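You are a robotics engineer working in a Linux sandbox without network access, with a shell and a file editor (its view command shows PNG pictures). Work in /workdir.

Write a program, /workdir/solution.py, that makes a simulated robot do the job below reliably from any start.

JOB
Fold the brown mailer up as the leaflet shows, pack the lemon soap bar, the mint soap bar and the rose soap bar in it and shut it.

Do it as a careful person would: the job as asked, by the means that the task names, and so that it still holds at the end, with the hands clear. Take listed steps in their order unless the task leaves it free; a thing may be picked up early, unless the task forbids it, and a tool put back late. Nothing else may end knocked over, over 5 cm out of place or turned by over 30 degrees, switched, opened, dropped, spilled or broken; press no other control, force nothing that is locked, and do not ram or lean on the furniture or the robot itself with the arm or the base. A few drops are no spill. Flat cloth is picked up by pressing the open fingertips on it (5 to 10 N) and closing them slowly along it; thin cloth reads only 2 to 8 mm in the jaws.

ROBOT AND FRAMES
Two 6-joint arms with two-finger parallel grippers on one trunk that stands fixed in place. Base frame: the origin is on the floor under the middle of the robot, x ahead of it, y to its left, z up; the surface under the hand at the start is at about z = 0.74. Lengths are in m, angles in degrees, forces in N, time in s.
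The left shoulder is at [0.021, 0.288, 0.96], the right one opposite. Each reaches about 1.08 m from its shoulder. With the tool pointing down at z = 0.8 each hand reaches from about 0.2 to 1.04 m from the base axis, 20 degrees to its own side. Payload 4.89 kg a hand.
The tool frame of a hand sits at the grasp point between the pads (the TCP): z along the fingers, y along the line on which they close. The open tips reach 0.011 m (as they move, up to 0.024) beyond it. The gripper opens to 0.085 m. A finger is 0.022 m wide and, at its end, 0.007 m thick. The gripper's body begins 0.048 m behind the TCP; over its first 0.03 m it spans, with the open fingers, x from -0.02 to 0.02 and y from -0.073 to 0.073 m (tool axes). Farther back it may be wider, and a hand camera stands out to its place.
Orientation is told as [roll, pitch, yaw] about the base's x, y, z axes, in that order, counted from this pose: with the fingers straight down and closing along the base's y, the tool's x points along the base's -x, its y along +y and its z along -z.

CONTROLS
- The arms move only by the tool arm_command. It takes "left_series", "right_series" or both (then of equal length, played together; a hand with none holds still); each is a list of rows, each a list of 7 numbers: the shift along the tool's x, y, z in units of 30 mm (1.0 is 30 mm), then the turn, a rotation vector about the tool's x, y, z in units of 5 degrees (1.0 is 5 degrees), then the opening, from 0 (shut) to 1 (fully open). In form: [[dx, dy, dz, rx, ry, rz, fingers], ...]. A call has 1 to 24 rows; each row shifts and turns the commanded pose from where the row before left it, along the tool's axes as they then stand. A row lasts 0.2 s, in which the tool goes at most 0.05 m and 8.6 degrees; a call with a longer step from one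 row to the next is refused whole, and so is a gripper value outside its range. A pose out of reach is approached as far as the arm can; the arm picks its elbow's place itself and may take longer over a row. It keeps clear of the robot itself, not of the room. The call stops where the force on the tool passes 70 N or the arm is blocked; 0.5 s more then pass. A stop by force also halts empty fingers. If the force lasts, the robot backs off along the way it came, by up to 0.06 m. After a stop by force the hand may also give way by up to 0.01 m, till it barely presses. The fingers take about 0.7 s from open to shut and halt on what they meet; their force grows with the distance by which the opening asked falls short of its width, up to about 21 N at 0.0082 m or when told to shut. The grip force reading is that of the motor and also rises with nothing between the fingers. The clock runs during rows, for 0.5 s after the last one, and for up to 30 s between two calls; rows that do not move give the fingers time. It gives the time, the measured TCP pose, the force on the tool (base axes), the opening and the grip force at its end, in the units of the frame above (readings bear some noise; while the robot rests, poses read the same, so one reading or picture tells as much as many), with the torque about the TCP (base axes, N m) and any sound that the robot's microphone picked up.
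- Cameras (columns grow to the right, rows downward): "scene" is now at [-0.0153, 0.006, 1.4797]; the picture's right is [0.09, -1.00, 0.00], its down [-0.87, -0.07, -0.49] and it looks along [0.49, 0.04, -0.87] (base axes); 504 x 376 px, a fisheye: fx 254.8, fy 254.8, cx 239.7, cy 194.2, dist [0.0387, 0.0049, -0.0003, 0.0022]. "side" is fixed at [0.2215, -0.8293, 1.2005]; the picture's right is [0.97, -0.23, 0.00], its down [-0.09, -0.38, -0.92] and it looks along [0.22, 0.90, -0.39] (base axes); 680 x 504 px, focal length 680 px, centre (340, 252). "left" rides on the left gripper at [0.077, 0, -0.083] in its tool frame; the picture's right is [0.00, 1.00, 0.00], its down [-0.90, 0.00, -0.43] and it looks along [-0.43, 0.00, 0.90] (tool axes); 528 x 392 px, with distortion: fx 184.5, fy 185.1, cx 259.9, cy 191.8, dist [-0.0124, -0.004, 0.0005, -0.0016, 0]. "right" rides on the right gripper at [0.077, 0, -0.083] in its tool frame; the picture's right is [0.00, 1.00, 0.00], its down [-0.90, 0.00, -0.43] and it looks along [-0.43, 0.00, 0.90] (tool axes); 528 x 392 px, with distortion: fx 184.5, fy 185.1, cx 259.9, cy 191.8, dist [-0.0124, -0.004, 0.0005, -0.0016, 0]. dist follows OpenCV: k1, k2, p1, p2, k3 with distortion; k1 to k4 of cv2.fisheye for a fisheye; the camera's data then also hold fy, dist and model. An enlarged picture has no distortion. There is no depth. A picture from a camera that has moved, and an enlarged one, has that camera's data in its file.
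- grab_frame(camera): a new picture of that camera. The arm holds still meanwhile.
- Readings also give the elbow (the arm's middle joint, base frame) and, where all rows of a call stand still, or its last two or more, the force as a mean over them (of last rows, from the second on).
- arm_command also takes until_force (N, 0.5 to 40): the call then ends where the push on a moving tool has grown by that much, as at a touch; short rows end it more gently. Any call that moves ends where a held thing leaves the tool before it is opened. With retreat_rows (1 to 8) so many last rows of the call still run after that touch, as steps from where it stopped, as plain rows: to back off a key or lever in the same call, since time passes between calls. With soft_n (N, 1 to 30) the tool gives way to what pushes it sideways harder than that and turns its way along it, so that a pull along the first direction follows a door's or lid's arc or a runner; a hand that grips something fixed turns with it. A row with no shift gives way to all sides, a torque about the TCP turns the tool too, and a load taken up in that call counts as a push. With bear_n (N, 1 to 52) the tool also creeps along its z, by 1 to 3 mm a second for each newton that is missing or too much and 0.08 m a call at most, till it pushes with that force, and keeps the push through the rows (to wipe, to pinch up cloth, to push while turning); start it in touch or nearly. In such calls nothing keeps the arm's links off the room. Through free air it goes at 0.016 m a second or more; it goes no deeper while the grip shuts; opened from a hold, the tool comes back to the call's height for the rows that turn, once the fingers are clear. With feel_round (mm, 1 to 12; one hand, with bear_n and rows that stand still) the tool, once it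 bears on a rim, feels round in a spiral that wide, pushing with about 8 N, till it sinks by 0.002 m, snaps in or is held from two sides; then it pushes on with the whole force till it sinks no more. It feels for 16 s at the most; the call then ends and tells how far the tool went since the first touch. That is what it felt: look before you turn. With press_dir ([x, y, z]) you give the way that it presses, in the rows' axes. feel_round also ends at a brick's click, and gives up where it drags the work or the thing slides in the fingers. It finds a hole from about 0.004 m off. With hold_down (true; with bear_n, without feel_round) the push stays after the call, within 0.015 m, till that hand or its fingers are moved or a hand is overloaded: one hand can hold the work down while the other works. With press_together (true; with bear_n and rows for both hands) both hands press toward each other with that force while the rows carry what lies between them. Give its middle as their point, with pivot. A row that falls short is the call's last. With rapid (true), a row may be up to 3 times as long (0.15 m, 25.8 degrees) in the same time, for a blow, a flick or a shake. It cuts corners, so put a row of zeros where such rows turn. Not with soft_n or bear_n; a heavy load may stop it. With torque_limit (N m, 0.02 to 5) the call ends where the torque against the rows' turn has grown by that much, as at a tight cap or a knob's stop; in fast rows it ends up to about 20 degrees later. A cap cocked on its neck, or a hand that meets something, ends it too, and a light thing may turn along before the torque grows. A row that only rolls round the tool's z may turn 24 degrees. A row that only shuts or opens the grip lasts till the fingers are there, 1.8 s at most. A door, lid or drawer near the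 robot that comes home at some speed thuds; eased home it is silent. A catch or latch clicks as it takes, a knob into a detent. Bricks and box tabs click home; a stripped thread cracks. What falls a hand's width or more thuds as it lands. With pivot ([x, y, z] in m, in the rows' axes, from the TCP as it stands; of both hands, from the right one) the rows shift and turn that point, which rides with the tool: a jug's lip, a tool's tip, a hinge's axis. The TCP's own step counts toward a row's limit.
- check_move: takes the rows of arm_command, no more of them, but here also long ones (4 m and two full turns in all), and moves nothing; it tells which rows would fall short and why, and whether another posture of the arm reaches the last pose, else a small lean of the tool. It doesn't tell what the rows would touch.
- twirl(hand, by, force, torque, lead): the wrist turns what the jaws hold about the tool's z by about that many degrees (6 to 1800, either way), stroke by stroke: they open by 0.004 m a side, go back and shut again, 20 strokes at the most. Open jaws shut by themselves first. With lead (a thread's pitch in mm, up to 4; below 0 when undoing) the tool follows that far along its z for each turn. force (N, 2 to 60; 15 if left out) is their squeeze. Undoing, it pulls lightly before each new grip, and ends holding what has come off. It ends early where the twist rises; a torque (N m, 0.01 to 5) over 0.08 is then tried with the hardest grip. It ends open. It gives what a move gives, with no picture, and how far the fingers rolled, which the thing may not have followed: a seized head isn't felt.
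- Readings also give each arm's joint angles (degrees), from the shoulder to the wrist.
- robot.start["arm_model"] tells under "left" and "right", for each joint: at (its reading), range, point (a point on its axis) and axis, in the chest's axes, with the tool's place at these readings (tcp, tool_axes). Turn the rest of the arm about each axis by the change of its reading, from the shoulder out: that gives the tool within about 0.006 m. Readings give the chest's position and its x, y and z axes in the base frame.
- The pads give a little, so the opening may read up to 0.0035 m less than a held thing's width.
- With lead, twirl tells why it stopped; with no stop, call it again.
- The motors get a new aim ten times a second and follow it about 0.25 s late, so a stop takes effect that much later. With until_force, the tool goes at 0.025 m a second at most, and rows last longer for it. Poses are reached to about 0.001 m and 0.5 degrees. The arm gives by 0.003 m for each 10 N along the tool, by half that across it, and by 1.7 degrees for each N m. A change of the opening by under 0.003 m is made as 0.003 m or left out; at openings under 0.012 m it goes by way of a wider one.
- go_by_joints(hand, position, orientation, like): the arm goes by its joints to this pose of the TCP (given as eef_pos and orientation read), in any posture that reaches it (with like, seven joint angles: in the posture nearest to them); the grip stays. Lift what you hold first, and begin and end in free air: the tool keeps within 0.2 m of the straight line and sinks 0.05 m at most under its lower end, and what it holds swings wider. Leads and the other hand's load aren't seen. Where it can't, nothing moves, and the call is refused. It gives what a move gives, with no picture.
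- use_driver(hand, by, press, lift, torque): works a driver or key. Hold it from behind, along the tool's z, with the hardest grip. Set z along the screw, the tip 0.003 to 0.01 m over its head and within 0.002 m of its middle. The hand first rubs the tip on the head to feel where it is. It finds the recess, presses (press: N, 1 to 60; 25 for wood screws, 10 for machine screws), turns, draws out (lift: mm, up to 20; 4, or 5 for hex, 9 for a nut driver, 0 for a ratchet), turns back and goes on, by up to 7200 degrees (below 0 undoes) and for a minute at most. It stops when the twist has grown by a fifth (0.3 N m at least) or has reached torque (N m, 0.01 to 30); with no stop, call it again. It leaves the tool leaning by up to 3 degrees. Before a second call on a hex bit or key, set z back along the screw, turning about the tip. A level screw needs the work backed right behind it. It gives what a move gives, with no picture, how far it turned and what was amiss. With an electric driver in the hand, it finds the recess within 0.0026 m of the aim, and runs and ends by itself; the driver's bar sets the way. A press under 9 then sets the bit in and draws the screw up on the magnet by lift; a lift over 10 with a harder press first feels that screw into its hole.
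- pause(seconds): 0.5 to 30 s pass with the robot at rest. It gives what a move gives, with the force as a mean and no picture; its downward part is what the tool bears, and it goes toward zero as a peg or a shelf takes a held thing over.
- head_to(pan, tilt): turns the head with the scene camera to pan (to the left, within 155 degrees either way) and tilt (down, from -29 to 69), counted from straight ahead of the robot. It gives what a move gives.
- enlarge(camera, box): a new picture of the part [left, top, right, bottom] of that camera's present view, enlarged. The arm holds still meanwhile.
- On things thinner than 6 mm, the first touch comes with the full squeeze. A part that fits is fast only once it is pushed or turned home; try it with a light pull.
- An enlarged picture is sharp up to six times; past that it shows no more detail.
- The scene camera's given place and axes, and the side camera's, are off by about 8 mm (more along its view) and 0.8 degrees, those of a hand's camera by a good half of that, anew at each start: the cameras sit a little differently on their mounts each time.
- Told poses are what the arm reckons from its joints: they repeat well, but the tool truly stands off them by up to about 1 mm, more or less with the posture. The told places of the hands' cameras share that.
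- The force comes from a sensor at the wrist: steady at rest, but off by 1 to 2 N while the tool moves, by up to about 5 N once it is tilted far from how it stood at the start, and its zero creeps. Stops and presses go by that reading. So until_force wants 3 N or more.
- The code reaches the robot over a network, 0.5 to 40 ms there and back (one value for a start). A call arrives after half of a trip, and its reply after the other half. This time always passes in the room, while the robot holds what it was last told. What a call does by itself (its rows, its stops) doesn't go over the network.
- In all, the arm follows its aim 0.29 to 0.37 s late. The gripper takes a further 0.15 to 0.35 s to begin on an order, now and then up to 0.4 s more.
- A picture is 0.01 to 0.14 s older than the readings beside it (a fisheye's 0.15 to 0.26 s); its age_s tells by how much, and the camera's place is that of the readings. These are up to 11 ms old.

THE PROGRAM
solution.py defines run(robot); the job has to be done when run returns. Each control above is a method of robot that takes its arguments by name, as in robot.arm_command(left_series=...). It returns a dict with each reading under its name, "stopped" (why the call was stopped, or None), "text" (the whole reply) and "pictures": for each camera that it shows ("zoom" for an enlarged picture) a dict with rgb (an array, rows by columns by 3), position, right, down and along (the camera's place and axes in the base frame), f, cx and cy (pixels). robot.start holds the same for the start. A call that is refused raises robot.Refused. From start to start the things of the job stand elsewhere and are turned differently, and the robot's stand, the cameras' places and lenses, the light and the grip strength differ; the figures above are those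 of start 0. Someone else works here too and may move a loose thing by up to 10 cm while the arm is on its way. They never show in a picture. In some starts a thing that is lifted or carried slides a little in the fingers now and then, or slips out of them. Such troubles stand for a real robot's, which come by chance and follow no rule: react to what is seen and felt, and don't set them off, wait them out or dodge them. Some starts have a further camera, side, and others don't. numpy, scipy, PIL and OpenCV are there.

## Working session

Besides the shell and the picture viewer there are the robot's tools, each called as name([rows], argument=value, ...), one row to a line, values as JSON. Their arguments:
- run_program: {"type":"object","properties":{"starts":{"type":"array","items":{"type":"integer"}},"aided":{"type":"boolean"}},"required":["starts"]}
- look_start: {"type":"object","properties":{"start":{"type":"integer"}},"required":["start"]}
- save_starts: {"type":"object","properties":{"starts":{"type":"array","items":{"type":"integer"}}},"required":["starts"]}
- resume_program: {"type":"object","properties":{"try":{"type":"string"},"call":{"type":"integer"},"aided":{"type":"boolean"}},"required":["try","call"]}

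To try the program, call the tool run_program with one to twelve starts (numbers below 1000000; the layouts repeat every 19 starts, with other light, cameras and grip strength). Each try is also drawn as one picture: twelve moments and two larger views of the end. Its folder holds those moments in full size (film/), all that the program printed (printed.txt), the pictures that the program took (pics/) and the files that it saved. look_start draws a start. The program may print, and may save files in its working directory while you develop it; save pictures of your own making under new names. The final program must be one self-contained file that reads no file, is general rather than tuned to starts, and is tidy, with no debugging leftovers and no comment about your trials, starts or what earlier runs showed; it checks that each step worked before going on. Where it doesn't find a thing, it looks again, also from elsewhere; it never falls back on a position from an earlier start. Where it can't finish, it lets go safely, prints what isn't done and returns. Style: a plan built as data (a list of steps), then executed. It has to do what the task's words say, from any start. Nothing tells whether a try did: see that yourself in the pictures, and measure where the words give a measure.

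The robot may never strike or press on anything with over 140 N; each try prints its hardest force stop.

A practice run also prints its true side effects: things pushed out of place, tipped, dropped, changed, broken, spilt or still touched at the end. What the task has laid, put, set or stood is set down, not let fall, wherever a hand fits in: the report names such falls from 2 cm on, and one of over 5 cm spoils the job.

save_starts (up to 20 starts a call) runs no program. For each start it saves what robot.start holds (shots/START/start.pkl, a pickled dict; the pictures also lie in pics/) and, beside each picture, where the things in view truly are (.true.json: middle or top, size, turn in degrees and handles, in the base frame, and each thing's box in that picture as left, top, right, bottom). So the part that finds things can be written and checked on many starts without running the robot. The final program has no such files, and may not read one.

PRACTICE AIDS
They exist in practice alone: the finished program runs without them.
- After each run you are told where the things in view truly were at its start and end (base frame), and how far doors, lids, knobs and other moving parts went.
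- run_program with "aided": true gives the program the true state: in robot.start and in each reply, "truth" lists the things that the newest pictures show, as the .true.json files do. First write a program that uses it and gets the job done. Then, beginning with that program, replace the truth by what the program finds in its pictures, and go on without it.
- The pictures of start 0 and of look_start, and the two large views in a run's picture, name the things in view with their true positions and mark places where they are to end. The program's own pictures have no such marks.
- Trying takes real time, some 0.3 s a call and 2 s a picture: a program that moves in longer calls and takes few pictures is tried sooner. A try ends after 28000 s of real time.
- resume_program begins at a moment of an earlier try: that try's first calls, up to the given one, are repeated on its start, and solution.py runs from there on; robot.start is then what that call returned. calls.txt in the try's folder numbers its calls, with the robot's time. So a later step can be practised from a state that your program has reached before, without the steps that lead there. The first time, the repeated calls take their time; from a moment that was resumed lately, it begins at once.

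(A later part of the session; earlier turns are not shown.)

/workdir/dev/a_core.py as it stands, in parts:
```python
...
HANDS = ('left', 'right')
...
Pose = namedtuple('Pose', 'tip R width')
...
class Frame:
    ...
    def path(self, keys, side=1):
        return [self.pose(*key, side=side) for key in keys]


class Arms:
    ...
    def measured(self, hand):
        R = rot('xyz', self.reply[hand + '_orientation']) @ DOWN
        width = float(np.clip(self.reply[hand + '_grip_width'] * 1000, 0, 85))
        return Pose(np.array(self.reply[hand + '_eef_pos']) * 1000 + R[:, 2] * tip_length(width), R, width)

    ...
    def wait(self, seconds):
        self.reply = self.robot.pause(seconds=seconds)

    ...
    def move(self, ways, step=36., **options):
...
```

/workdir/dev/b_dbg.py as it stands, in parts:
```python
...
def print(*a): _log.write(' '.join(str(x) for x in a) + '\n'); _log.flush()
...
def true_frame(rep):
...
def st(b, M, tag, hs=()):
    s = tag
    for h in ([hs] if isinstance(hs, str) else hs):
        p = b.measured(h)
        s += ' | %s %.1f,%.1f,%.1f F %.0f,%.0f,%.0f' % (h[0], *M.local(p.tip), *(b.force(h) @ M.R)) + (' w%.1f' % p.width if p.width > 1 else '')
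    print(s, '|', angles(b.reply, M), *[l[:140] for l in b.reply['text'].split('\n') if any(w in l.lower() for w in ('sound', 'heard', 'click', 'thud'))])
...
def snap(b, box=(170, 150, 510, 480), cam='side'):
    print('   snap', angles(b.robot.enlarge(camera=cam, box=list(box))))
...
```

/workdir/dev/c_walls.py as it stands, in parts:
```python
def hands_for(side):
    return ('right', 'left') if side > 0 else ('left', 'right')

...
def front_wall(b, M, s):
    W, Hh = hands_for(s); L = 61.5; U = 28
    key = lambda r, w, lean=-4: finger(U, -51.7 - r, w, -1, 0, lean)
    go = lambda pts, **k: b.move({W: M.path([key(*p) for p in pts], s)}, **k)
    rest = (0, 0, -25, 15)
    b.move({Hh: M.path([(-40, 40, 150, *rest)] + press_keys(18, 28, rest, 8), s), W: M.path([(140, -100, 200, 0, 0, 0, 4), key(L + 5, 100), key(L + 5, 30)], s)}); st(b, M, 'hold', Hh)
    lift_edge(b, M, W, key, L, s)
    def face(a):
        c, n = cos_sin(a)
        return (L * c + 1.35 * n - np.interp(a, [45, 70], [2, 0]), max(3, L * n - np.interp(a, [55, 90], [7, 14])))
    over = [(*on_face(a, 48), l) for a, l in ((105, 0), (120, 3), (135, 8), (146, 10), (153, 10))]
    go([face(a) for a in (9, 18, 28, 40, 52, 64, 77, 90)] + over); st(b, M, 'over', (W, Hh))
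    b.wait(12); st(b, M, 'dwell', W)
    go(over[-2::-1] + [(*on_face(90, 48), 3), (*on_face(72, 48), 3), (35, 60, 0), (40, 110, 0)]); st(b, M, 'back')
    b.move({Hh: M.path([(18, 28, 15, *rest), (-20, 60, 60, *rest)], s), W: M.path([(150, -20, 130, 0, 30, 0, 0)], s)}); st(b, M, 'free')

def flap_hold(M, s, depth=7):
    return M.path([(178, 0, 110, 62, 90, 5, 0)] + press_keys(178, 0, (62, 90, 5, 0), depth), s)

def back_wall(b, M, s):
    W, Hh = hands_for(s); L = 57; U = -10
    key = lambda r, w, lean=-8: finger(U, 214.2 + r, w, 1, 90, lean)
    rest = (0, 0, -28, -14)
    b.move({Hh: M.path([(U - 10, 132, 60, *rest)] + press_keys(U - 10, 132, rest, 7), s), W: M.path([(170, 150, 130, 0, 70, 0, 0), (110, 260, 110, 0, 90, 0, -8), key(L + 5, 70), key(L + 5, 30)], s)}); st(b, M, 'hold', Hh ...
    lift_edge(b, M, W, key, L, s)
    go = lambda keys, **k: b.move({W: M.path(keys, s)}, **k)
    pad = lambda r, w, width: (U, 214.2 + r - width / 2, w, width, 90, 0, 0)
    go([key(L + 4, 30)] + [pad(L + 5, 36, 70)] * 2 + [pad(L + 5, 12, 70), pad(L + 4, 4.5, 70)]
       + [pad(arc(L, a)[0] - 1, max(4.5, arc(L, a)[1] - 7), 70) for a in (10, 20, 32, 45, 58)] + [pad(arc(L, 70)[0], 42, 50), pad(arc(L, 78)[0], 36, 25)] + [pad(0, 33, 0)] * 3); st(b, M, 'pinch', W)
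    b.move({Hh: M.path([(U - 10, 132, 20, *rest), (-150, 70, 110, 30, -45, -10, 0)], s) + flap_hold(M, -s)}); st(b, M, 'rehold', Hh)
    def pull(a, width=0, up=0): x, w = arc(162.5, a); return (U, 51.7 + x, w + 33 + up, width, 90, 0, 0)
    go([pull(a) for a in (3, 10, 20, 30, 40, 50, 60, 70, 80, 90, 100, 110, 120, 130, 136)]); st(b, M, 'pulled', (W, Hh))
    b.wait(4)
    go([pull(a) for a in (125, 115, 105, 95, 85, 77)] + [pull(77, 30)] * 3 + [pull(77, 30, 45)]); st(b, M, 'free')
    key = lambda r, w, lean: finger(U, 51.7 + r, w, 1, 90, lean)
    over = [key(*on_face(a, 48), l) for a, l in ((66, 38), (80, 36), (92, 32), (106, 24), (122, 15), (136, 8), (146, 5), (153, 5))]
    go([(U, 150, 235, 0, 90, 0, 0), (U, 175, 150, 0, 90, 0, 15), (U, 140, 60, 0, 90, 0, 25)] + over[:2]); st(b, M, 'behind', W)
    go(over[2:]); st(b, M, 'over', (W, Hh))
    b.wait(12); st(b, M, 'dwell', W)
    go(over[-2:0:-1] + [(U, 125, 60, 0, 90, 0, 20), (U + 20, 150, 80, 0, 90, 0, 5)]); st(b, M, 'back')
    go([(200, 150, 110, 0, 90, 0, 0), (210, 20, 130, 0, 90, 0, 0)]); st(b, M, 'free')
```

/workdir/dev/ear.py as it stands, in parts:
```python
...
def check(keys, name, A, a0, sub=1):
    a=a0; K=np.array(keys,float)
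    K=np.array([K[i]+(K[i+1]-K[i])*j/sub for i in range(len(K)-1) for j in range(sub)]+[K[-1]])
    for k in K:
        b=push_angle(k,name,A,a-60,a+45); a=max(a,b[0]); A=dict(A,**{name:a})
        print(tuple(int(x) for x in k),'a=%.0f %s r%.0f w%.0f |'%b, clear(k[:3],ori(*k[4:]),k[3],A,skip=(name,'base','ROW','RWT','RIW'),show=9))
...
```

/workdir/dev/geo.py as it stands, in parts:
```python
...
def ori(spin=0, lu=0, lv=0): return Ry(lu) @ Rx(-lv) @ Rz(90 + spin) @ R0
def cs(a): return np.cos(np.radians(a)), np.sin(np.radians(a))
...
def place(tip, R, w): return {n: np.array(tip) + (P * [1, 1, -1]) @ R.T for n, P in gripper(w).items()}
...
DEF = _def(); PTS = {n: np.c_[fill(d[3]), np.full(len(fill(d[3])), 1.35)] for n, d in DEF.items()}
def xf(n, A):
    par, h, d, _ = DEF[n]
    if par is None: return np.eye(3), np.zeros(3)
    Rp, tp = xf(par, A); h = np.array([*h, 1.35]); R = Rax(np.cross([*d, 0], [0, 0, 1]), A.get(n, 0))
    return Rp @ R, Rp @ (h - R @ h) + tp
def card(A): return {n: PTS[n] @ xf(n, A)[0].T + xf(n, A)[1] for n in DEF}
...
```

```bash
cd /workdir; cat > dev/opt.py <<'E'
import sys; sys.path.insert(0,'dev')
from geo import *
from ear import push_angle
from scipy.optimize import minimize
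def gap(key,A,skip,trees={}):
    u,v,w,wd,sp,lu,lv=key; k=(tuple(sorted(A.items())),skip)
    if k not in trees:
        C=card(A); trees[k]=(cKDTree(np.vstack([P for n,P in C.items() if n not in skip])), cKDTree(C[skip[0]]))
    Gp=place((u,v,w),ori(sp,lu,lv),wd); T,E=trees[k]
    Q=np.vstack([q[::2] for q in Gp.values()]); d=T.query(Q,distance_upper_bound=25)[0].min()-1.35
    Q=np.vstack([q[::2] for g,q in Gp.items() if g[:3]!='pad']); e=E.query(Q,distance_upper_bound=25)[0].min()-1.35
    return min(d,e,20)
def solve(name,t,a,r,w,spin,A,x0):
    """place the pad so that it touches the ear at r"""
    A=dict(A,**{name:a}); c,s=cs(a)
    d=np.array([c,-t*s,0]); n=np.array([s,t*c,0]); h=np.array([90,t*51.7,0])
    def key(x):
        lu,lv=x; R=ori(spin,lu,lv); Gp=place((0,0,w),R,0); Q=np.vstack([Gp['pad+'],Gp['pad-']]); m=Q@n; near=Q[m<m.min()+.3]; q=near[np.argmin(near[:,2])]
        p=h+d*r+n*1.35-q; return (p[0],p[1],w,0,spin,lu,lv), q[2]
    best=None
    for lu in range(0,34,4):
        for lv in range(-32,24,4):
            k,hw=key((lu,lv)); g=gap(k,A,(name,'base','ROW')); wc=np.array(k[:3])-ori(*k[4:])[:,2]*266; kk=wc[0]-.87*wc[1]
            sc=min(g,9)-max(0,hw-w-8)*.5-max(0,kk-215)*.15-.02*np.hypot(lu,lv)
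            if best is None or sc>best[0]: best=(sc,np.round(k,0),round(g,1),round(hw),round(kk))
    print(name,a,'w',w,'spin',spin,*best[1:])
if __name__=='__main__':
  for w in (12,22):
    for spin in (0,45,90,135):
        for a in (120,155): solve('RBE',1,a,32,w,spin,dict(FW=86,BW=86,RFE=-15),0)
    for spin in (-30,0,45,90):
        for a in (120,155): solve('RFE',-1,a,32,w,spin,dict(FW=86,BW=86,RBE=92),0)
E
python3 dev/opt.py
sed -i 's/M.path(\[(178, 0, 110, 62, 90, 5, 0)\] + press_keys(178, 0, (62, 90, 5, 0), depth), s)/M.path([(192, 0, 110, 56, 90, 5, 0)] + press_keys(192, 0, (56, 90, 5, 0), depth), s)/; s/(146, 10), (153, 10)/(146, 10), (156, 10)/; s/(146, 5), (153, 5)/(146, 5), (157, 5)/' dev/c_walls.py; dev/mk
```

```text
RBE 120 w 12 spin 0 [ 83.  14.  12.   0.   0.  20. -12.] 8.9 26 208
RBE 155 w 12 spin 0 [ 68.  27.  12.   0.   0.   8. -20.] 9.6 17 159
RBE 120 w 12 spin 45 [ 87.  21.  12.   0.  45.  16. -16.] 8.6 16 204
RBE 155 w 12 spin 45 [ 64.  25.  12.   0.  45.   8. -20.] 9.6 17 156
RBE 120 w 12 spin 90 [ 85.  17.  12.   0.  90.  16. -16.] 7.1 17 205
RBE 155 w 12 spin 90 [ 73.  28.  12.   0.  90.   0. -20.] 3.9 24 127
RBE 120 w 12 spin 135 [ 89.  25.  12.   0. 135.  16. -20.] 7.8 24 215
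RBE 155 w 12 spin 135 [ 56.  23.  12.   0. 135.  32. -16.] 8.9 23 235
RFE 120 w 12 spin -30 [ 86. -17.  12.   0. -30.  24.   0.] 4.7 17 209
RFE 155 w 12 spin -30 [ 60. -24.  12.   0. -30.  20.   8.] 5.6 14 139
RFE 120 w 12 spin 0 [ 81. -12.  12.   0.   0.  32.   4.] 1.7 16 216
RFE 155 w 12 spin 0 [ 67. -26.  12.   0.   0.  32.   4.] 5.6 16 214
RFE 120 w 12 spin 45 [ 86. -23.  12.   0.  45.  28.   8.] 7.8 27 198
RFE 155 w 12 spin 45 [ 62. -22.  12.   0.  45.   4.   8.] 1.1 22 67
RFE 120 w 12 spin 90 [ 85. -16.  12.   0.  90.  24.   0.] 4.3 16 208
RFE 155 w 12 spin 90 [ 73. -26.  12.   0.  90.   0.  12.] 0.6 22 47
RBE 120 w 22 spin 0 [ 87.  15.  22.   0.   0.   4. -16.] 9.0 34 156
RBE 155 w 22 spin 0 [ 69.  27.  22.   0.   0.   0. -20.] 13.6 26 125
RBE 120 w 22 spin 45 [ 88.  21.  22.   0.  45.   8. -16.] 10.0 25 169
RBE 155 w 22 spin 45 [ 64.  25.  22.   0.  45.   0. -20.] 13.1 26 122
RBE 120 w 22 spin 90 [ 86.  17.  22.   0.  90.   8. -20.] 9.1 26 185
RBE 155 w 22 spin 90 [ 73.  29.  22.   0.  90.   0. -24.] 9.1 34 142
RBE 120 w 22 spin 135 [ 91.  26.  22.   0. 135.   4. -28.] 10.0 31 194
RBE 155 w 22 spin 135 [ 63.  26.  22.   0. 135.   0. -28.] 6.3 37 149
RFE 120 w 22 spin -30 [ 86. -17.  22.   0. -30.  20.   0.] 5.6 26 192
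RFE 155 w 22 spin -30 [ 60. -24.  22.   0. -30.  24.   8.] 6.9 23 156
RFE 120 w 22 spin 0 [ 86. -13.  22.   0.   0.   8.   4.] 4.6 32 118
RFE 155 w 22 spin 0 [ 68. -26.  22.   0.   0.  20.   8.] 6.6 26 148
RFE 120 w 22 spin 45 [ 89. -23.  22.   0.  45.  16.   8.] 9.0 34 150
RFE 155 w 22 spin 45 [ 61. -22.  22.   0.  45.   8.   8.] 7.2 32 84
RFE 120 w 22 spin 90 [ 85. -16.  22.   0.  90.  24.   0.] 7.0 26 208
RFE 155 w 22 spin 90 [ 73. -26.  22.   0.  90.   0.   8.] 5.7 32 63
```

run_program(starts=[0], aided=true)

```text
start 0: the program ran to its end; ended at 87 s after 25 calls; force stops 0; side effects: parcel right inner is still touched; picture: runs/031_start0/film.png
truly, at the start (base frame, m): brown mailer middle [0.353, -0.044, 0.741], turned -96.0 degrees; lemon soap bar middle [0.58, 0.125, 0.748], turned -33.0 degrees; brown mailer inside top [0.357, -0.044, 0.743], turned -96.0 degrees; mint soap bar middle [0.478, -0.254, 0.748], turned 62.0 degrees; rose soap bar middle [0.59, -0.301, 0.748], turned -170.0 degrees; filter housing middle [0.565, -0.503, 0.789], turned -90.0 degrees; blue button middle [0.52, 0.23, 0.747], turned -90.0 degrees; red ringed valve middle [0.45, 0.23, 0.774], turned -90.0 degrees; brown mailer left lid wing middle [0.528, 0.044, 0.741], turned to 0.0 degrees (shut 90.0, open 0.0); filter housing middle [0.475, -0.503, 0.789], turned -90.0 degrees; brown mailer left back ear middle [0.446, 0.06, 0.741], turned to 0.0 degrees (shut 90.0, open 0.0); red button middle [0.52, 0.288, 0.747], turned -90.0 degrees; blue ringed valve middle [0.45, 0.288, 0.774], turned -90.0 degrees; brown mailer left inner wall middle [0.373, 0.149, 0.741], turned to -0.0 degrees (shut 90.0, open 0.0); brown mailer left wall top middle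 [0.37, 0.115, 0.741], turned to -0.0 degrees (shut 90.0, open 0.0); brown mailer left outer wall middle [0.366, 0.081, 0.741], turned to -0.0 degrees (shut 90.0, open 0.0)
truly, at the end (base frame, m): brown mailer middle [0.354, -0.043, 0.742], turned -95.0 degrees; lemon soap bar middle [0.58, 0.125, 0.748], turned -33.0 degrees; brown mailer inside top [0.358, -0.044, 0.743], turned -95.0 degrees; mint soap bar middle [0.478, -0.254, 0.748], turned 62.0 degrees; rose soap bar middle [0.59, -0.301, 0.748], turned -170.0 degrees; brown mailer right inner wall middle [0.336, -0.236, 0.741], turned to 0.5 degrees (shut 90.0, open 0.0); brown mailer right wall top middle [0.339, -0.202, 0.741], turned to -0.5 degrees (shut 90.0, open 0.0); brown mailer right outer wall middle [0.343, -0.168, 0.742], turned to -0.0 degrees (shut 90.0, open 0.0); brown mailer right back ear middle [0.401, -0.16, 0.771], turned to -12.5 degrees (shut 90.0, open 0.0); brown mailer right front ear middle [0.285, -0.149, 0.771], turned to -18.3 degrees (shut 90.0, open 0.0); brown mailer left lid wing middle [0.42, 0.056, 0.854], turned to 0.3 degrees (shut 90.0, open 0.0); brown mailer right lid wing middle [0.4, -0.153, 0.854], turned to 0.4 degrees (shut 90.0, open 0.0); brown mailer left inner wall middle [0.373, 0.15, 0.742], turned to -0.0 degrees (shut 90.0, open 0.0); red ringed valve middle [0.45, 0.23, 0.774], turned -90.0 degrees; brown mailer left back ear middle [0.422, 0.063, 0.771], turned to -12.5 degrees (shut 90.0, open 0.0); brown mailer left wall top middle [0.369, 0.116, 0.742], turned to 0.0 degrees (shut 90.0, open 0.0)
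truly, parts that move: brown mailer left lid wing turns from 90 (shut) to 0 (open) degrees: 0 at the start, 0 to 0.3 on the way, 0.3 at the end; brown mailer left back ear turns from 90 (shut) to 0 (open) degrees: 0 at the start, -27.7 to 0.3 on the way, -12.5 at the end; brown mailer left inner wall turns from 90 (shut) to 0 (open) degrees: -0 at the start, -0 to -0 on the way, -0 at the end; brown mailer left wall top turns from 90 (shut) to 0 (open) degrees: -0 at the start, -0 to -0 on the way, 0 at the end; brown mailer left outer wall turns from 90 (shut) to 0 (open) degrees: -0 at the start, -0 to 0.1 on the way, 0.1 at the end; brown mailer back wall turns from 90 (shut) to 0 (open) degrees: 0.1 at the start, -0.1 to 147.7 on the way, 87.5 at the end; brown mailer front wall turns from 90 (shut) to 0 (open) degrees: -0 at the start, -0 to 149.1 on the way, 88.2 at the end; brown mailer left front ear turns from 90 (shut) to 0 (open) degrees: 0 at the start, -36.9 to 0 on the way, -18.3 at the end
```

```bash
cd /workdir; dev/l | tail -12
```

```text
pulled | l 10.0,-68.1,147.2 F 1,-3,5 w3.2 | r 191.8,0.3,3.1 F -0,-3,32 w61.6 | BW=133 L=6 TF=-49
free | BW=74 L=1 TF=-0
behind | l 9.2,66.2,43.6 F -0,0,0 | BW=84
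over | l 10.6,19.4,29.6 F -0,9,19 | r 191.7,0.2,3.1 F 0,-3,31 w61.6 | BW=141 LBE=-5 M-0.2,-2.0/0.5 RBE=-5
dwell | l 10.4,16.1,25.2 F -0,3,10 | BW=148 LBE=-28 RBE=-28
back | BW=88 LBE=-12 RBE=-12
free | 
   snap 
ALL BW=88 FW=89 L=1 LBE=-12 LFE=-18 RBE=-12 RFE=-18
END 87.3
25 87.3 s enlarge
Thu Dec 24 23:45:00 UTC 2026
```

```bash
cd /workdir; cat > dev/d_ears.py <<'E'
BACK_EAR = [(170, 30, 60, 80, 90, 14, -5), (158, 32, 22, 80, 90, 16, -5), (137, 32, 18, 80, 90, 18, -6), (135, 14, 18, 76, 90, 18, -7), (130, 6, 18, 60, 86, 17, -9), (121, 11, 17, 30, 74, 16, -13),
            (113, 18, 16, 0, 60, 15, -16), (102, 20, 15, 0, 48, 15, -16), (88, 20, 14, 0, 45, 14, -16), (75, 21, 14, 0, 45, 11, -18), (64, 25, 14, 0, 45, 8, -20)]
FRONT_EAR = [(140, -92, 60, 0, 45, 10, 8), (136, -88, 18, 0, 45, 12, 8), (136, -62, 18, 0, 45, 14, 8), (130, -47, 18, 0, 45, 16, 8), (119, -34, 18, 0, 45, 18, 8), (104, -25, 18, 0, 45, 20, 8), (88, -22, 18, 0, 45, 21, 8), (74, -20, 18, 0, 45, 18, 8), (62, -22, 18, 0, 45, 15, 8)]

def fold_ears(b, M, s):
    W, Hh = hands_for(s)
    go = lambda keys, **k: b.move({W: M.path(keys, s)}, **k)
    go([(195, 20, 130, 80, 90, 8, 0)] + BACK_EAR[:3]); st(b, M, 'behind', W)
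    go(BACK_EAR[3:6]); st(b, M, 'e55', W)
    go(BACK_EAR[6:9]); st(b, M, 'e120', W)
    go(BACK_EAR[9:]); st(b, M, 'max', W)
    b.wait(12); st(b, M, 'dwell', W)
    go(BACK_EAR[-2:-5:-1] + [(120, 10, 18, 0, 45, 15, -12), (150, -10, 40, 0, 45, 12, -4), (160, -20, 70, 0, 45, 10, 0), (165, -85, 70, 0, 45, 8, 8)]); st(b, M, 'done')
    go(FRONT_EAR[:2]); st(b, M, 'behind', W)
    go(FRONT_EAR[2:7]); st(b, M, 'e120', W)
    go(FRONT_EAR[7:]); st(b, M, 'max', W)
    b.wait(12); st(b, M, 'dwell', W)
    go(FRONT_EAR[-2:-5:-1] + [(125, -15, 20, 0, 45, 16, 4), (160, -5, 50, 0, 60, 10, 0), (192, 0, 70, 30, 80, 5, 0)]); st(b, M, 'done')
E
cat > dev/t.py <<'E'
import sys; sys.path.insert(0,'dev')
from ear import *
exec(open('dev/d_ears.py').read())
A=dict(FW=88,BW=87,RBE=-15,RFE=-15); check(BACK_EAR,'RBE',A,-15); A['RBE']=92; check(FRONT_EAR,'RFE',A,-15)
E
python3 dev/t.py
cat >> dev/b_dbg.py <<'E'
def resync(b, h):
    p = b.aim[h]; b.move({h: [Pose(p.tip + [0, 0, 6], p.R, p.width), Pose(p.tip + [0, 0, 35], p.R, p.width)]}); b.aim[h] = b.measured(h)
E
cat > dev/x.py <<'E'
def main(b):
    M = true_frame(b.reply); st(b, M, 'start')
    fold_ears(b, M, -1)
    resync(b, 'right')
    b.move({'left': flap_hold(M, -1)[1:], 'right': M.path([(195, 0, 100, 56, 90, 5, 0)])}); st(b, M, 'hold', 'left')
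    fold_ears(b, true_frame(b.reply), 1); snap(b)
E
dev/mk
```

```text
(170, 30, 60, 80, 90, 14, -5) a=-99  r0 w0 |  | low 89 wc(231,8) k=225
(158, 32, 22, 80, 90, 16, -5) a=-99  r0 w0 |  | low 50 wc(228,10) k=219
(137, 32, 18, 80, 90, 18, -6) a=-17 pad- r49 w45 | RLW/palm:7 | low 45 wc(215,5) k=211
(135, 14, 18, 76, 90, 18, -7) a=9 pad- r44 w49 |  | low 44 wc(214,-17) k=228
(130, 6, 18, 60, 86, 17, -9) a=30 pad- r46 w50 | RFE/link+:5 | low 44 wc(205,-35) k=236
(121, 11, 17, 30, 74, 16, -13) a=46 pad- r36 w23 |  | low 45 wc(192,-49) k=235
(113, 18, 16, 0, 60, 15, -16) a=79 pad+ r43 w26 |  | low 45 wc(179,-55) k=227
(102, 20, 15, 0, 48, 15, -16) a=95 pad+ r37 w26 |  | low 45 wc(168,-53) k=215
(88, 20, 14, 0, 45, 14, -16) a=118 pad+ r33 w18 |  | low 45 wc(150,-53) k=196
(75, 21, 14, 0, 45, 11, -18) a=135 pad+ r40 w17 |  | low 44 wc(123,-61) k=177
(64, 25, 14, 0, 45, 8, -20) a=153 pad- r32 w19 |  | low 43 wc(99,-66) k=156
(140, -92, 60, 0, 45, 10, 8) a=-99  r0 w0 |  | low 94 wc(186,-55) k=234
(136, -88, 18, 0, 45, 12, 8) a=-26 pad- r49 w19 |  | low 51 wc(191,-51) k=235
(136, -62, 18, 0, 45, 14, 8) a=11 pad- r49 w27 |  | low 50 wc(200,-25) k=221
(130, -47, 18, 0, 45, 16, 8) a=30 pad- r48 w23 |  | low 49 wc(203,-10) k=211
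(119, -34, 18, 0, 45, 18, 8) a=55 pad+ r27 w22 |  | low 48 wc(200,3) k=198
(104, -25, 18, 0, 45, 20, 8) a=90 pad+ r28 w31 |  | low 47 wc(194,12) k=184
(88, -22, 18, 0, 45, 21, 8) a=118 pad+ r34 w31 | RBE/pad-:7 | low 47 wc(182,15) k=169
(74, -20, 18, 0, 45, 18, 8) a=134 pad+ r44 w31 | RBE/link-:0 RLW/block:7 L/block:8 | low 48 wc(155,17) k=141
(62, -22, 18, 0, 45, 15, 8) a=152 pad+ r30 w28 | RBE/link-:2 L/block:8 | low 50 wc(130,15) k=117
```

resume_program(try="031_start0", call=24, aided=true)

```text
start 0: the program ran to its end; ended at 94 s after 4 calls; force stops 1, the hardest at 70 N; side effects: parcel left back ear is still touched; parcel right inner is still touched; picture: runs/032_start0/film.png
truly, at the start (base frame, m): brown mailer middle [0.353, -0.044, 0.741], turned -96.0 degrees; lemon soap bar middle [0.58, 0.125, 0.748], turned -33.0 degrees; brown mailer inside top [0.357, -0.044, 0.743], turned -96.0 degrees; mint soap bar middle [0.478, -0.254, 0.748], turned 62.0 degrees; rose soap bar middle [0.59, -0.301, 0.748], turned -170.0 degrees; filter housing middle [0.565, -0.503, 0.789], turned -90.0 degrees; blue button middle [0.52, 0.23, 0.747], turned -90.0 degrees; red ringed valve middle [0.45, 0.23, 0.774], turned -90.0 degrees; brown mailer left lid wing middle [0.528, 0.044, 0.741], turned to 0.0 degrees (shut 90.0, open 0.0); filter housing middle [0.475, -0.503, 0.789], turned -90.0 degrees; brown mailer left back ear middle [0.446, 0.06, 0.741], turned to 0.0 degrees (shut 90.0, open 0.0); red button middle [0.52, 0.288, 0.747], turned -90.0 degrees; blue ringed valve middle [0.45, 0.288, 0.774], turned -90.0 degrees; brown mailer left inner wall middle [0.373, 0.149, 0.741], turned to -0.0 degrees (shut 90.0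, open 0.0); brown mailer left wall top middle [0.37, 0.115, 0.741], turned to -0.0 degrees (shut 90.0, open 0.0); brown mailer left outer wall middle [0.366, 0.081, 0.741], turned to -0.0 degrees (shut 90.0, open 0.0)
truly, at the end (base frame, m): brown mailer middle [0.355, -0.076, 0.742], turned -101.0 degrees; lemon soap bar middle [0.58, 0.125, 0.748], turned -33.0 degrees; brown mailer inside top [0.359, -0.076, 0.744], turned -101.0 degrees; mint soap bar middle [0.478, -0.254, 0.748], turned 62.0 degrees; rose soap bar middle [0.59, -0.301, 0.748], turned -170.0 degrees; brown mailer right wall top middle [0.325, -0.233, 0.742], turned to -0.4 degrees (shut 90.0, open 0.0); brown mailer left back ear middle [0.403, 0.019, 0.772], turned to 58.3 degrees (shut 90.0, open 0.0); brown mailer left outer wall middle [0.378, 0.047, 0.742], turned to -2.0 degrees (shut 90.0, open 0.0); brown mailer right inner wall middle [0.319, -0.266, 0.741], turned to 0.4 degrees (shut 90.0, open 0.0); brown mailer right outer wall middle [0.331, -0.198, 0.742], turned to 0.6 degrees (shut 90.0, open 0.0); brown mailer left wall top middle [0.385, 0.081, 0.742], turned to 1.0 degrees (shut 90.0, open 0.0); brown mailer left front ear middle [0.316, 0.045, 0.773], turned to -18.3 degrees (shut 90.0, open 0.0); brown mailer right back ear middle [0.387, -0.196, 0.772], turned to -12.5 degrees (shut 90.0, open 0.0); brown mailer left inner wall middle [0.391, 0.115, 0.742], turned to 0.7 degrees (shut 90.0, open 0.0); brown mailer left lid wing middle [0.416, 0.019, 0.856], turned to 0.3 degrees (shut 90.0, open 0.0); brown mailer right front ear middle [0.275, -0.174, 0.771], turned to -18.2 degrees (shut 90.0, open 0.0)
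truly, parts that move: brown mailer left lid wing turns from 90 (shut) to 0 (open) degrees: 0 at the start, 0 to 0.3 on the way, 0.3 at the end; brown mailer left back ear turns from 90 (shut) to 0 (open) degrees: 0 at the start, -27.7 to 88.6 on the way, 58.3 at the end; brown mailer left inner wall turns from 90 (shut) to 0 (open) degrees: -0 at the start, -0 to 0.7 on the way, 0.7 at the end; brown mailer left wall top turns from 90 (shut) to 0 (open) degrees: -0 at the start, -0 to 1 on the way, 1 at the end; brown mailer left outer wall turns from 90 (shut) to 0 (open) degrees: -0 at the start, -2 to 0.1 on the way, -2 at the end; brown mailer back wall turns from 90 (shut) to 0 (open) degrees: 0.1 at the start, -0.1 to 147.7 on the way, 87.5 at the end; brown mailer front wall turns from 90 (shut) to 0 (open) degrees: -0 at the start, -0 to 149.1 on the way, 88.2 at the end; brown mailer left front ear turns from 90 (shut) to 0 (open) degrees: 0 at the start, -36.9 to 0 on the way, -18.3 at the end
```

```bash
cd /workdir; dev/l
```

```text
runs/032_start0
start | LBE=-12 M0.0,0.0/0.0 RBE=-12 RFE=-18
behind | l -136.8,31.2,17.9 F -1,0,-2 w80.0 | LFE=-18
e55 | l -121.9,10.8,16.4 F -2,1,-1 w30.8 | LBE=42
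e120 | l -91.1,19.8,16.0 F -13,-0,8 w10.8 | LBE=89 M2.6,9.3/-2.3
TROUBLE stopped: stopped in row 2 (right hand): the force on the tool passed its limit at 70 N (the readings are from after the stop); the commanded pose is now the me
at | l -116.7,8.4,15.8 F -1,1,-1 w3.7 | r 161.9,13.0,3.2 F -2,1,3 w58.0 | LBE=58 LOW=-2 LWT=1 M0.0,0.0/0.0/t1
ALL LBE=58 LFE=-18 LOW=-2 LWT=1 RBE=-12 RFE=-18
END 94.0
28 94.0 s arm_command
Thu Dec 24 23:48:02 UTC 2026
```

```bash
cd /workdir; cat runs/032_start0/calls.txt | tail -5 | cut -c1-100; cat > dev/x.py <<'E'
def main(b):
    M = true_frame(b.reply); st(b, M, 'start', HANDS)
    snap(b, (190, 180, 400, 400)); snap(b, (130, 0, 400, 200), 'left')
E
dev/mk
```

```text
24 87.3 s arm_command
25 90.0 s arm_command
26 91.4 s arm_command
27 93.0 s arm_command
28 94.0 s arm_command
```

resume_program(try="032_start0", call=27, aided=true)

```text
start 0: the program ran to its end; ended at 93 s after 2 calls; force stops 0; side effects: parcel left back ear is still touched; parcel right inner is still touched; picture: runs/033_start0/film.png
truly, at the start (base frame, m): brown mailer middle [0.353, -0.044, 0.741], turned -96.0 degrees; lemon soap bar middle [0.58, 0.125, 0.748], turned -33.0 degrees; brown mailer inside top [0.357, -0.044, 0.743], turned -96.0 degrees; mint soap bar middle [0.478, -0.254, 0.748], turned 62.0 degrees; rose soap bar middle [0.59, -0.301, 0.748], turned -170.0 degrees; filter housing middle [0.565, -0.503, 0.789], turned -90.0 degrees; blue button middle [0.52, 0.23, 0.747], turned -90.0 degrees; red ringed valve middle [0.45, 0.23, 0.774], turned -90.0 degrees; brown mailer left lid wing middle [0.528, 0.044, 0.741], turned to 0.0 degrees (shut 90.0, open 0.0); filter housing middle [0.475, -0.503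, 0.789], turned -90.0 degrees; brown mailer left back ear middle [0.446, 0.06, 0.741], turned to 0.0 degrees (shut 90.0, open 0.0); red button middle [0.52, 0.288, 0.747], turned -90.0 degrees; blue ringed valve middle [0.45, 0.288, 0.774], turned -90.0 degrees; brown mailer left inner wall middle [0.373, 0.149, 0.741], turned to -0.0 degrees (shut 90.0, open 0.0); brown mailer left wall top middle [0.37, 0.115, 0.741], turned to -0.0 degrees (shut 90.0, open 0.0); brown mailer left outer wall middle [0.366, 0.081, 0.741], turned to -0.0 degrees (shut 90.0, open 0.0)
truly, at the end (base frame, m): brown mailer middle [0.363, -0.047, 0.741], turned -98.0 degrees; lemon soap bar middle [0.58, 0.125, 0.748], turned -33.0 degrees; brown mailer inside top [0.367, -0.047, 0.743], turned -98.0 degrees; mint soap bar middle [0.478, -0.254, 0.748], turned 62.0 degrees; rose soap bar middle [0.59, -0.301, 0.748], turned -170.0 degrees; brown mailer right inner wall middle [0.337, -0.239, 0.741], turned to 0.5 degrees (shut 90.0, open 0.0); brown mailer left back ear middle [0.403, 0.039, 0.77], turned to 88.6 degrees (shut 90.0, open 0.0); brown mailer right wall top middle [0.342, -0.205, 0.741], turned to -0.5 degrees (shut 90.0, open 0.0); brown mailer left outer wall middle [0.38, 0.077, 0.742], turned to 0.0 degrees (shut 90.0, open 0.0); brown mailer left front ear middle [0.319, 0.072, 0.771], turned to -18.3 degrees (shut 90.0, open 0.0); brown mailer right outer wall middle [0.347, -0.17, 0.741], turned to -0.0 degrees (shut 90.0, open 0.0); brown mailer left wall top middle [0.385, 0.112, 0.742], turned to 0.1 degrees (shut 90.0, open 0.0); brown mailer left lid wing middle [0.423, 0.051, 0.854], turned to 0.3 degrees (shut 90.0, open 0.0); brown mailer right back ear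 middle [0.403, -0.165, 0.772], turned to -12.5 degrees (shut 90.0, open 0.0); brown mailer right front ear middle [0.289, -0.149, 0.771], turned to -18.3 degrees (shut 90.0, open 0.0); brown mailer left inner wall middle [0.389, 0.145, 0.742], turned to 0.0 degrees (shut 90.0, open 0.0)
truly, parts that move: brown mailer left lid wing turns from 90 (shut) to 0 (open) degrees: 0 at the start, 0 to 0.3 on the way, 0.3 at the end; brown mailer left back ear turns from 90 (shut) to 0 (open) degrees: 0 at the start, -12.5 to 88.6 on the way, 88.6 at the end; brown mailer left inner wall turns from 90 (shut) to 0 (open) degrees: -0 at the start, -0 to -0 on the way, 0 at the end; brown mailer left wall top turns from 90 (shut) to 0 (open) degrees: -0 at the start, -0 to 0.1 on the way, 0.1 at the end; brown mailer left outer wall turns from 90 (shut) to 0 (open) degrees: -0 at the start, -0 to -0 on the way, 0 at the end; brown mailer right inner wall turns from 90 (shut) to 0 (open) degrees: 0.5 at the start, 0.5 to 0.5 on the way, 0.5 at the end; brown mailer right wall top turns from 90 (shut) to 0 (open) degrees: -0.5 at the start, -0.5 to -0.5 on the way, -0.5 at the end; brown mailer right outer wall turns from 90 (shut) to 0 (open) degrees: -0 at the start, -0 to -0 on the way, -0 at the end
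```

```bash
cd /workdir; dev/l; dev/m 2 600
```

```text
runs/033_start0
start | l -94.3,7.0,16.1 F -13,-1,8 w10.8 | r 190.7,-1.3,2.9 F 5,-4,30 w62.8 | LBE=89 LFE=-18 M0.0,0.0/0.0 RBE=-12 RFE=-18
   snap 
   snap 
ALL LBE=89 LFE=-18 RBE=-12 RFE=-18
END 93.0
29 93.0 s enlarge
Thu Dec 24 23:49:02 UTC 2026
```

View /workdir/pics/m.png

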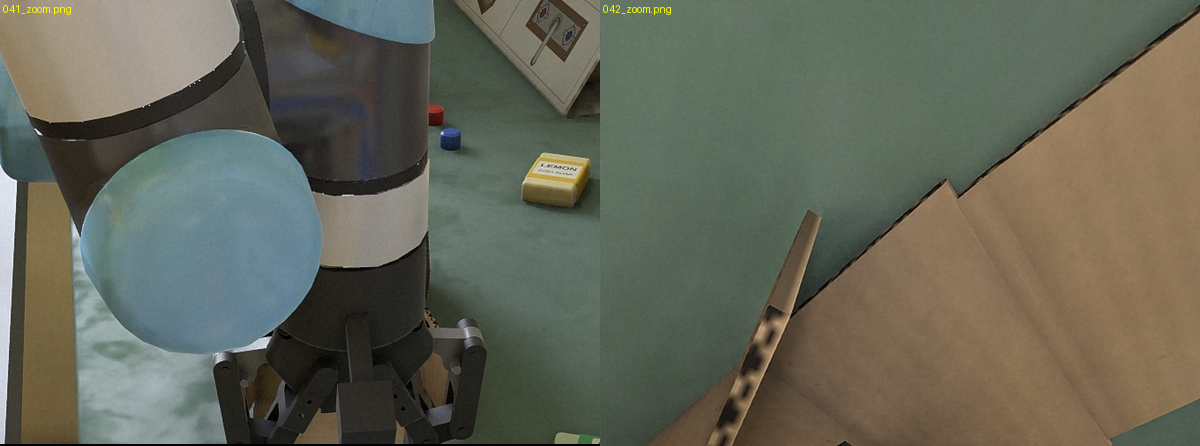

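```bash
cd /workdir; python3 - <<'E'
import re
s=open('dev/d_ears.py').read()
i=s.index('BACK_EAR = ['); j=s.index('FRONT_EAR = [')
s=s[:i]+'''BACK_EAR = [(170, 30, 60, 80, 90, 14, -5), (158, 32, 22, 80, 90, 16, -5), (137, 32, 18, 80, 90, 18, -6), (135, 16, 18, 72, 90, 18, -7), (130, 12, 19, 48, 90, 18, -10), (121, 12, 20, 30, 90, 17, -13),
            (110, 9, 20, 26, 90, 16, -13), (96, 9, 20, 26, 90, 15, -13), (90, 10, 19, 24, 85, 14, -13), (85, 19, 16, 0, 60, 13, -17), (75, 21, 14, 0, 45, 11, -18), (64, 25, 14, 0, 45, 8, -20)]
'''+s[j:]
s=s.replace("go(BACK_EAR[-2:-5:-1] + [(120, 10, 18","go([BACK_EAR[-2], (88, 20, 14, 0, 45, 14, -16), (102, 20, 15, 0, 48, 15, -16), (120, 10, 18")
open('dev/d_ears.py','w').write(s)
E
python3 dev/t.py | head -12
cat > dev/x.py <<'E'
def main(b):
    M = true_frame(b.reply); st(b, M, 'start')
    fold_ears(b, M, -1)
    resync(b, 'right')
    b.move({'left': flap_hold(M, -1)[1:], 'right': M.path([(195, 0, 100, 56, 90, 5, 0)])}); st(b, M, 'hold', 'left')
    fold_ears(b, true_frame(b.reply), 1); snap(b)
E
dev/mk
```

```text
(170, 30, 60, 80, 90, 14, -5) a=-99  r0 w0 |  | low 89 wc(231,8) k=225
(158, 32, 22, 80, 90, 16, -5) a=-99  r0 w0 |  | low 50 wc(228,10) k=219
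(137, 32, 18, 80, 90, 18, -6) a=-17 pad- r49 w45 | RLW/palm:7 | low 45 wc(215,5) k=211
(135, 16, 18, 72, 90, 18, -7) a=9 pad- r44 w49 |  | low 44 wc(214,-15) k=227
(130, 12, 19, 48, 90, 18, -10) a=33 pad- r45 w49 | RLW/link-:7 | low 44 wc(210,-34) k=239
(121, 12, 20, 30, 90, 17, -13) a=53 pad- r34 w26 | RLW/link-:5 | low 46 wc(197,-48) k=238
(110, 9, 20, 26, 90, 16, -13) a=74 pad- r33 w26 | RLW/link-:7 | low 46 wc(181,-51) k=226
(96, 9, 20, 26, 90, 15, -13) a=101 pad- r25 w27 | FW/link+:6 RLW/link-:6 RFE/link+:7 | low 47 wc(163,-51) k=207
(90, 10, 19, 24, 85, 14, -13) a=112 pad- r25 w26 | RLW/link-:5 FW/link+:6 RFE/link+:7 | low 47 wc(153,-50) k=196
(85, 19, 16, 0, 60, 13, -17) a=119 pad+ r38 w19 | RLW/link-:7 | low 45 wc(142,-59) k=193
(75, 21, 14, 0, 45, 11, -18) a=135 pad+ r40 w17 |  | low 44 wc(123,-61) k=177
(64, 25, 14, 0, 45, 8, -20) a=153 pad- r32 w19 |  | low 43 wc(99,-66) k=156
```

resume_program(try="031_start0", call=24, aided=true)

```text
start 0: the program ran to its end; ended at 136 s after 15 calls; force stops 1, the hardest at 70 N; side effects: parcel left inner is still touched; picture: runs/034_start0/film.png
truly, at the start (base frame, m): brown mailer middle [0.353, -0.044, 0.741], turned -96.0 degrees; lemon soap bar middle [0.58, 0.125, 0.748], turned -33.0 degrees; brown mailer inside top [0.357, -0.044, 0.743], turned -96.0 degrees; mint soap bar middle [0.478, -0.254, 0.748], turned 62.0 degrees; rose soap bar middle [0.59, -0.301, 0.748], turned -170.0 degrees; filter housing middle [0.565, -0.503, 0.789], turned -90.0 degrees; blue button middle [0.52, 0.23, 0.747], turned -90.0 degrees; red ringed valve middle [0.45, 0.23, 0.774], turned -90.0 degrees; brown mailer left lid wing middle [0.528, 0.044, 0.741], turned to 0.0 degrees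 (shut 90.0, open 0.0); filter housing middle [0.475, -0.503, 0.789], turned -90.0 degrees; brown mailer left back ear middle [0.446, 0.06, 0.741], turned to 0.0 degrees (shut 90.0, open 0.0); red button middle [0.52, 0.288, 0.747], turned -90.0 degrees; blue ringed valve middle [0.45, 0.288, 0.774], turned -90.0 degrees; brown mailer left inner wall middle [0.373, 0.149, 0.741], turned to -0.0 degrees (shut 90.0, open 0.0); brown mailer left wall top middle [0.37, 0.115, 0.741], turned to -0.0 degrees (shut 90.0, open 0.0); brown mailer left outer wall middle [0.366, 0.081, 0.741], turned to -0.0 degrees (shut 90.0, open 0.0)
truly, at the end (base frame, m): brown mailer middle [0.346, -0.036, 0.742], turned -98.0 degrees; lemon soap bar middle [0.58, 0.125, 0.748], turned -33.0 degrees; brown mailer inside top [0.35, -0.036, 0.743], turned -98.0 degrees; mint soap bar middle [0.478, -0.254, 0.748], turned 62.0 degrees; rose soap bar middle [0.59, -0.301, 0.748], turned -170.0 degrees; brown mailer left inner wall middle [0.373, 0.156, 0.741], turned to 0.5 degrees (shut 90.0, open 0.0); brown mailer left wall top middle [0.368, 0.123, 0.742], turned to 0.0 degrees (shut 90.0, open 0.0); brown mailer right back ear middle [0.386, -0.155, 0.771], turned to -8.3 degrees (shut 90.0, open 0.0); brown mailer right wall top middle [0.324, -0.194, 0.742], turned to -0.6 degrees (shut 90.0, open 0.0); brown mailer right outer wall middle [0.329, -0.16, 0.742], turned to 0.4 degrees (shut 90.0, open 0.0); brown mailer left outer wall middle [0.364, 0.088, 0.742], turned to -0.7 degrees (shut 90.0, open 0.0); brown mailer right inner wall middle [0.319, -0.228, 0.742], turned to 0.6 degrees (shut 90.0, open 0.0); brown mailer right lid wing middle [0.387, -0.148, 0.854], turned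 to 0.3 degrees (shut 90.0, open 0.0); brown mailer left back ear middle [0.389, 0.051, 0.773], turned to 84.7 degrees (shut 90.0, open 0.0); brown mailer left front ear middle [0.325, 0.058, 0.776], turned to 89.6 degrees (shut 90.0, open 0.0); spout ring middle [0.367, 0.255, 0.746], turned -90.0 degrees
truly, parts that move: brown mailer left lid wing turns from 90 (shut) to 0 (open) degrees: 0 at the start, 0 to 5.7 on the way, 5.7 at the end; brown mailer left back ear turns from 90 (shut) to 0 (open) degrees: 0 at the start, -12.5 to 142.4 on the way, 84.7 at the end; brown mailer left inner wall turns from 90 (shut) to 0 (open) degrees: -0 at the start, -0 to 1 on the way, 0.5 at the end; brown mailer left wall top turns from 90 (shut) to 0 (open) degrees: -0 at the start, -0.4 to 0.9 on the way, 0 at the end; brown mailer left outer wall turns from 90 (shut) to 0 (open) degrees: -0 at the start, -4.7 to -0 on the way, -0.7 at the end; brown mailer right inner wall turns from 90 (shut) to 0 (open) degrees: 0.5 at the start, 0.5 to 0.6 on the way, 0.6 at the end; brown mailer right wall top turns from 90 (shut) to 0 (open) degrees: -0.5 at the start, -0.6 to -0.5 on the way, -0.6 at the end; brown mailer right outer wall turns from 90 (shut) to 0 (open) degrees: -0 at the start, -0 to 2.8 on the way, 0.4 at the end
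```

```bash
cd /workdir; dev/l
```

```text
runs/034_start0
start | LBE=-12 M0.0,0.0/0.0 RBE=-12 RFE=-18
behind | l -136.8,31.2,17.9 F -1,0,-2 w80.0 | LFE=-18
e55 | l -121.4,11.3,19.4 F -2,1,-1 w30.4 | LBE=49 M0.0,-0.7/0.2/t1/z743
e120 | l -90.2,9.5,18.4 F -2,0,-2 w22.3 | LBE=104 LIW=1 LLW=6 LOW=-5 M1.1,1.5/-0.4/t3/z746 ROW=3
max | l -64.5,24.0,13.5 F -1,-0,-0 | BW=70 FW=85 LBE=142 LOW=-3 M0.8,1.8/-0.4/t1/z743 ROW=1
dwell | l -64.5,24.2,13.8 F -1,-0,-1 | 
done | LBE=85
behind | l -136.0,-88.6,18.3 F -1,-0,-0 | 
e120 | l -88.1,-22.7,18.3 F -2,-0,-1 | FW=90 LFE=116
max | l -61.8,-22.9,17.8 F -2,0,-1 | FW=82 LFE=151
dwell | l -61.8,-22.8,17.8 F -2,-0,-1 | 
done | LFE=90
hold | l -192.3,0.3,3.0 F -2,-3,26 w61.6 | 
behind | r 139.5,35.1,20.5 F 12,5,4 w82.3 | LOW=-0 M-0.1,-0.5/-0.2 RBE=-26
TROUBLE stopped: stopped in row 3 (left hand): the force on the tool passed its limit at 70 N (the readings are from after the stop); the commanded pose is now the mea
at | l -186.9,1.3,3.3 F 2,-0,5 w56.4 | r 142.2,41.2,15.8 F 1,-1,-0 w48.1 | RBE=-8
ALL BW=70 FW=82 LBE=85 LFE=90 LIW=1 LLW=6 RBE=-8 RFE=-18
END 135.8
39 135.8 s arm_command
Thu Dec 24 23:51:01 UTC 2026
```

```bash
cd /workdir; cat > dev/opt.py <<'E'
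import sys; sys.path.insert(0,'dev')
from geo import *
trees={}
def gap(key,A,skip):
    u,v,w,wd,sp,lu,lv=key; k=(tuple(sorted(A.items())),skip)
    if k not in trees:
        C=card(A); trees[k]=(cKDTree(np.vstack([P for n,P in C.items() if n not in skip])), cKDTree(C[skip[0]]))
    Gp=place((u,v,w),ori(sp,lu,lv),wd); T,E=trees[k]
    Q=np.vstack([q[::3] for q in Gp.values()]); d=T.query(Q,distance_upper_bound=20)[0].min()-1.35
    Q=np.vstack([q[::3] for g,q in Gp.items() if g[:3]!='pad']); e=E.query(Q,distance_upper_bound=20)[0].min()-1.35
    return min(d,e+3,16)
def touch(name,A,r,w,spin,lu,lv):
    par,h,d,poly=DEF[name]; R,t=xf(name,A); n=-R[:,2]; d3=R@np.array([*d,0.]); h3=R@np.array([h[0],np.sign(poly[0][1])*51.7,1.35])+t; up=R@np.array([0,np.sign(poly[0][1]),0])
    Gp=place((0,0,0),ori(spin,lu,lv),0); Q=np.vstack([Gp['pad+'],Gp['pad-']]); m=Q@n; near=Q[m<m.min()+.4]; q=near[np.argmin(near[:,2])]
    p=h3+d3*r+n*1.35-q; s=(w-p[2])/up[2]; p=p+up*s
    return (p[0],p[1],w,0,spin,lu,lv), s
def solve(name,a,r,w,spin,A,kmax=225):
    A=dict(A,**{name:a}); best=None
    for lu in range(0,38,4):
        for lv in range(-20,24,4):
            k,hw=touch(name,A,r,w,spin,lu,lv); g=gap(k,A,(name,'base','ROW')); wc=np.array(k[:3])-ori(*k[4:])[:,2]*266; kk=wc[0]-.87*wc[1]
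            sc=min(g,12)-max(0,hw-w-8)*(.5 if a>100 else .1)-max(0,kk-kmax)*.15-.03*np.hypot(lu,lv)
            if best is None or sc>best[0]: best=(sc,tuple(int(round(x)) for x in k),round(g,1),round(hw),round(kk))
    print(name,a,*best[1:])
if __name__=='__main__':
    for spin in (0,45,90):
        for a in (-12,20,55,90,125,158): solve('RBE',a,33,14,spin,dict(FW=84,BW=70,RFE=-15))
E
python3 dev/opt.py
```

```text
RBE -12 (109, 77, 14, 0, 0, 0, 20) -0.5 28 -36
RBE 20 (126, 61, 14, 0, 0, 36, 4) 4.6 25 213
RBE 55 (114, 43, 14, 0, 0, 36, 8) 9.9 20 199
RBE 90 (98, 15, 14, 0, 0, 32, 0) 11.9 16 226
RBE 125 (78, 17, 14, 0, 0, 16, -8) 12.1 7 168
RBE 158 (67, 31, 14, 0, 0, 0, -8) 12.3 10 72
RBE -12 (123, 83, 14, 0, 45, 0, 20) -1.1 30 -28
RBE 20 (116, 64, 14, 0, 45, 36, 12) 5.0 20 165
RBE 55 (118, 36, 14, 0, 45, 36, 4) 9.4 21 226
RBE 90 (103, 20, 14, 0, 45, 24, 0) 12.1 7 194
RBE 125 (83, 24, 14, 0, 45, 12, -8) 12.6 6 150
RBE 158 (63, 30, 14, 0, 45, 0, -8) 13.0 10 69
RBE -12 (100, 95, 14, 0, 90, 36, -12) 1.4 45 218
RBE 20 (125, 63, 14, 0, 90, 36, 4) 4.5 24 211
RBE 55 (118, 38, 14, 0, 90, 36, 8) 12.3 12 208
RBE 90 (102, 29, 14, 0, 90, 24, -12) 12.1 5 231
RBE 125 (83, 21, 14, 0, 90, 12, -12) 13.9 7 166
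RBE 158 (71, 36, 14, 0, 90, 0, -16) 13.3 11 104
```

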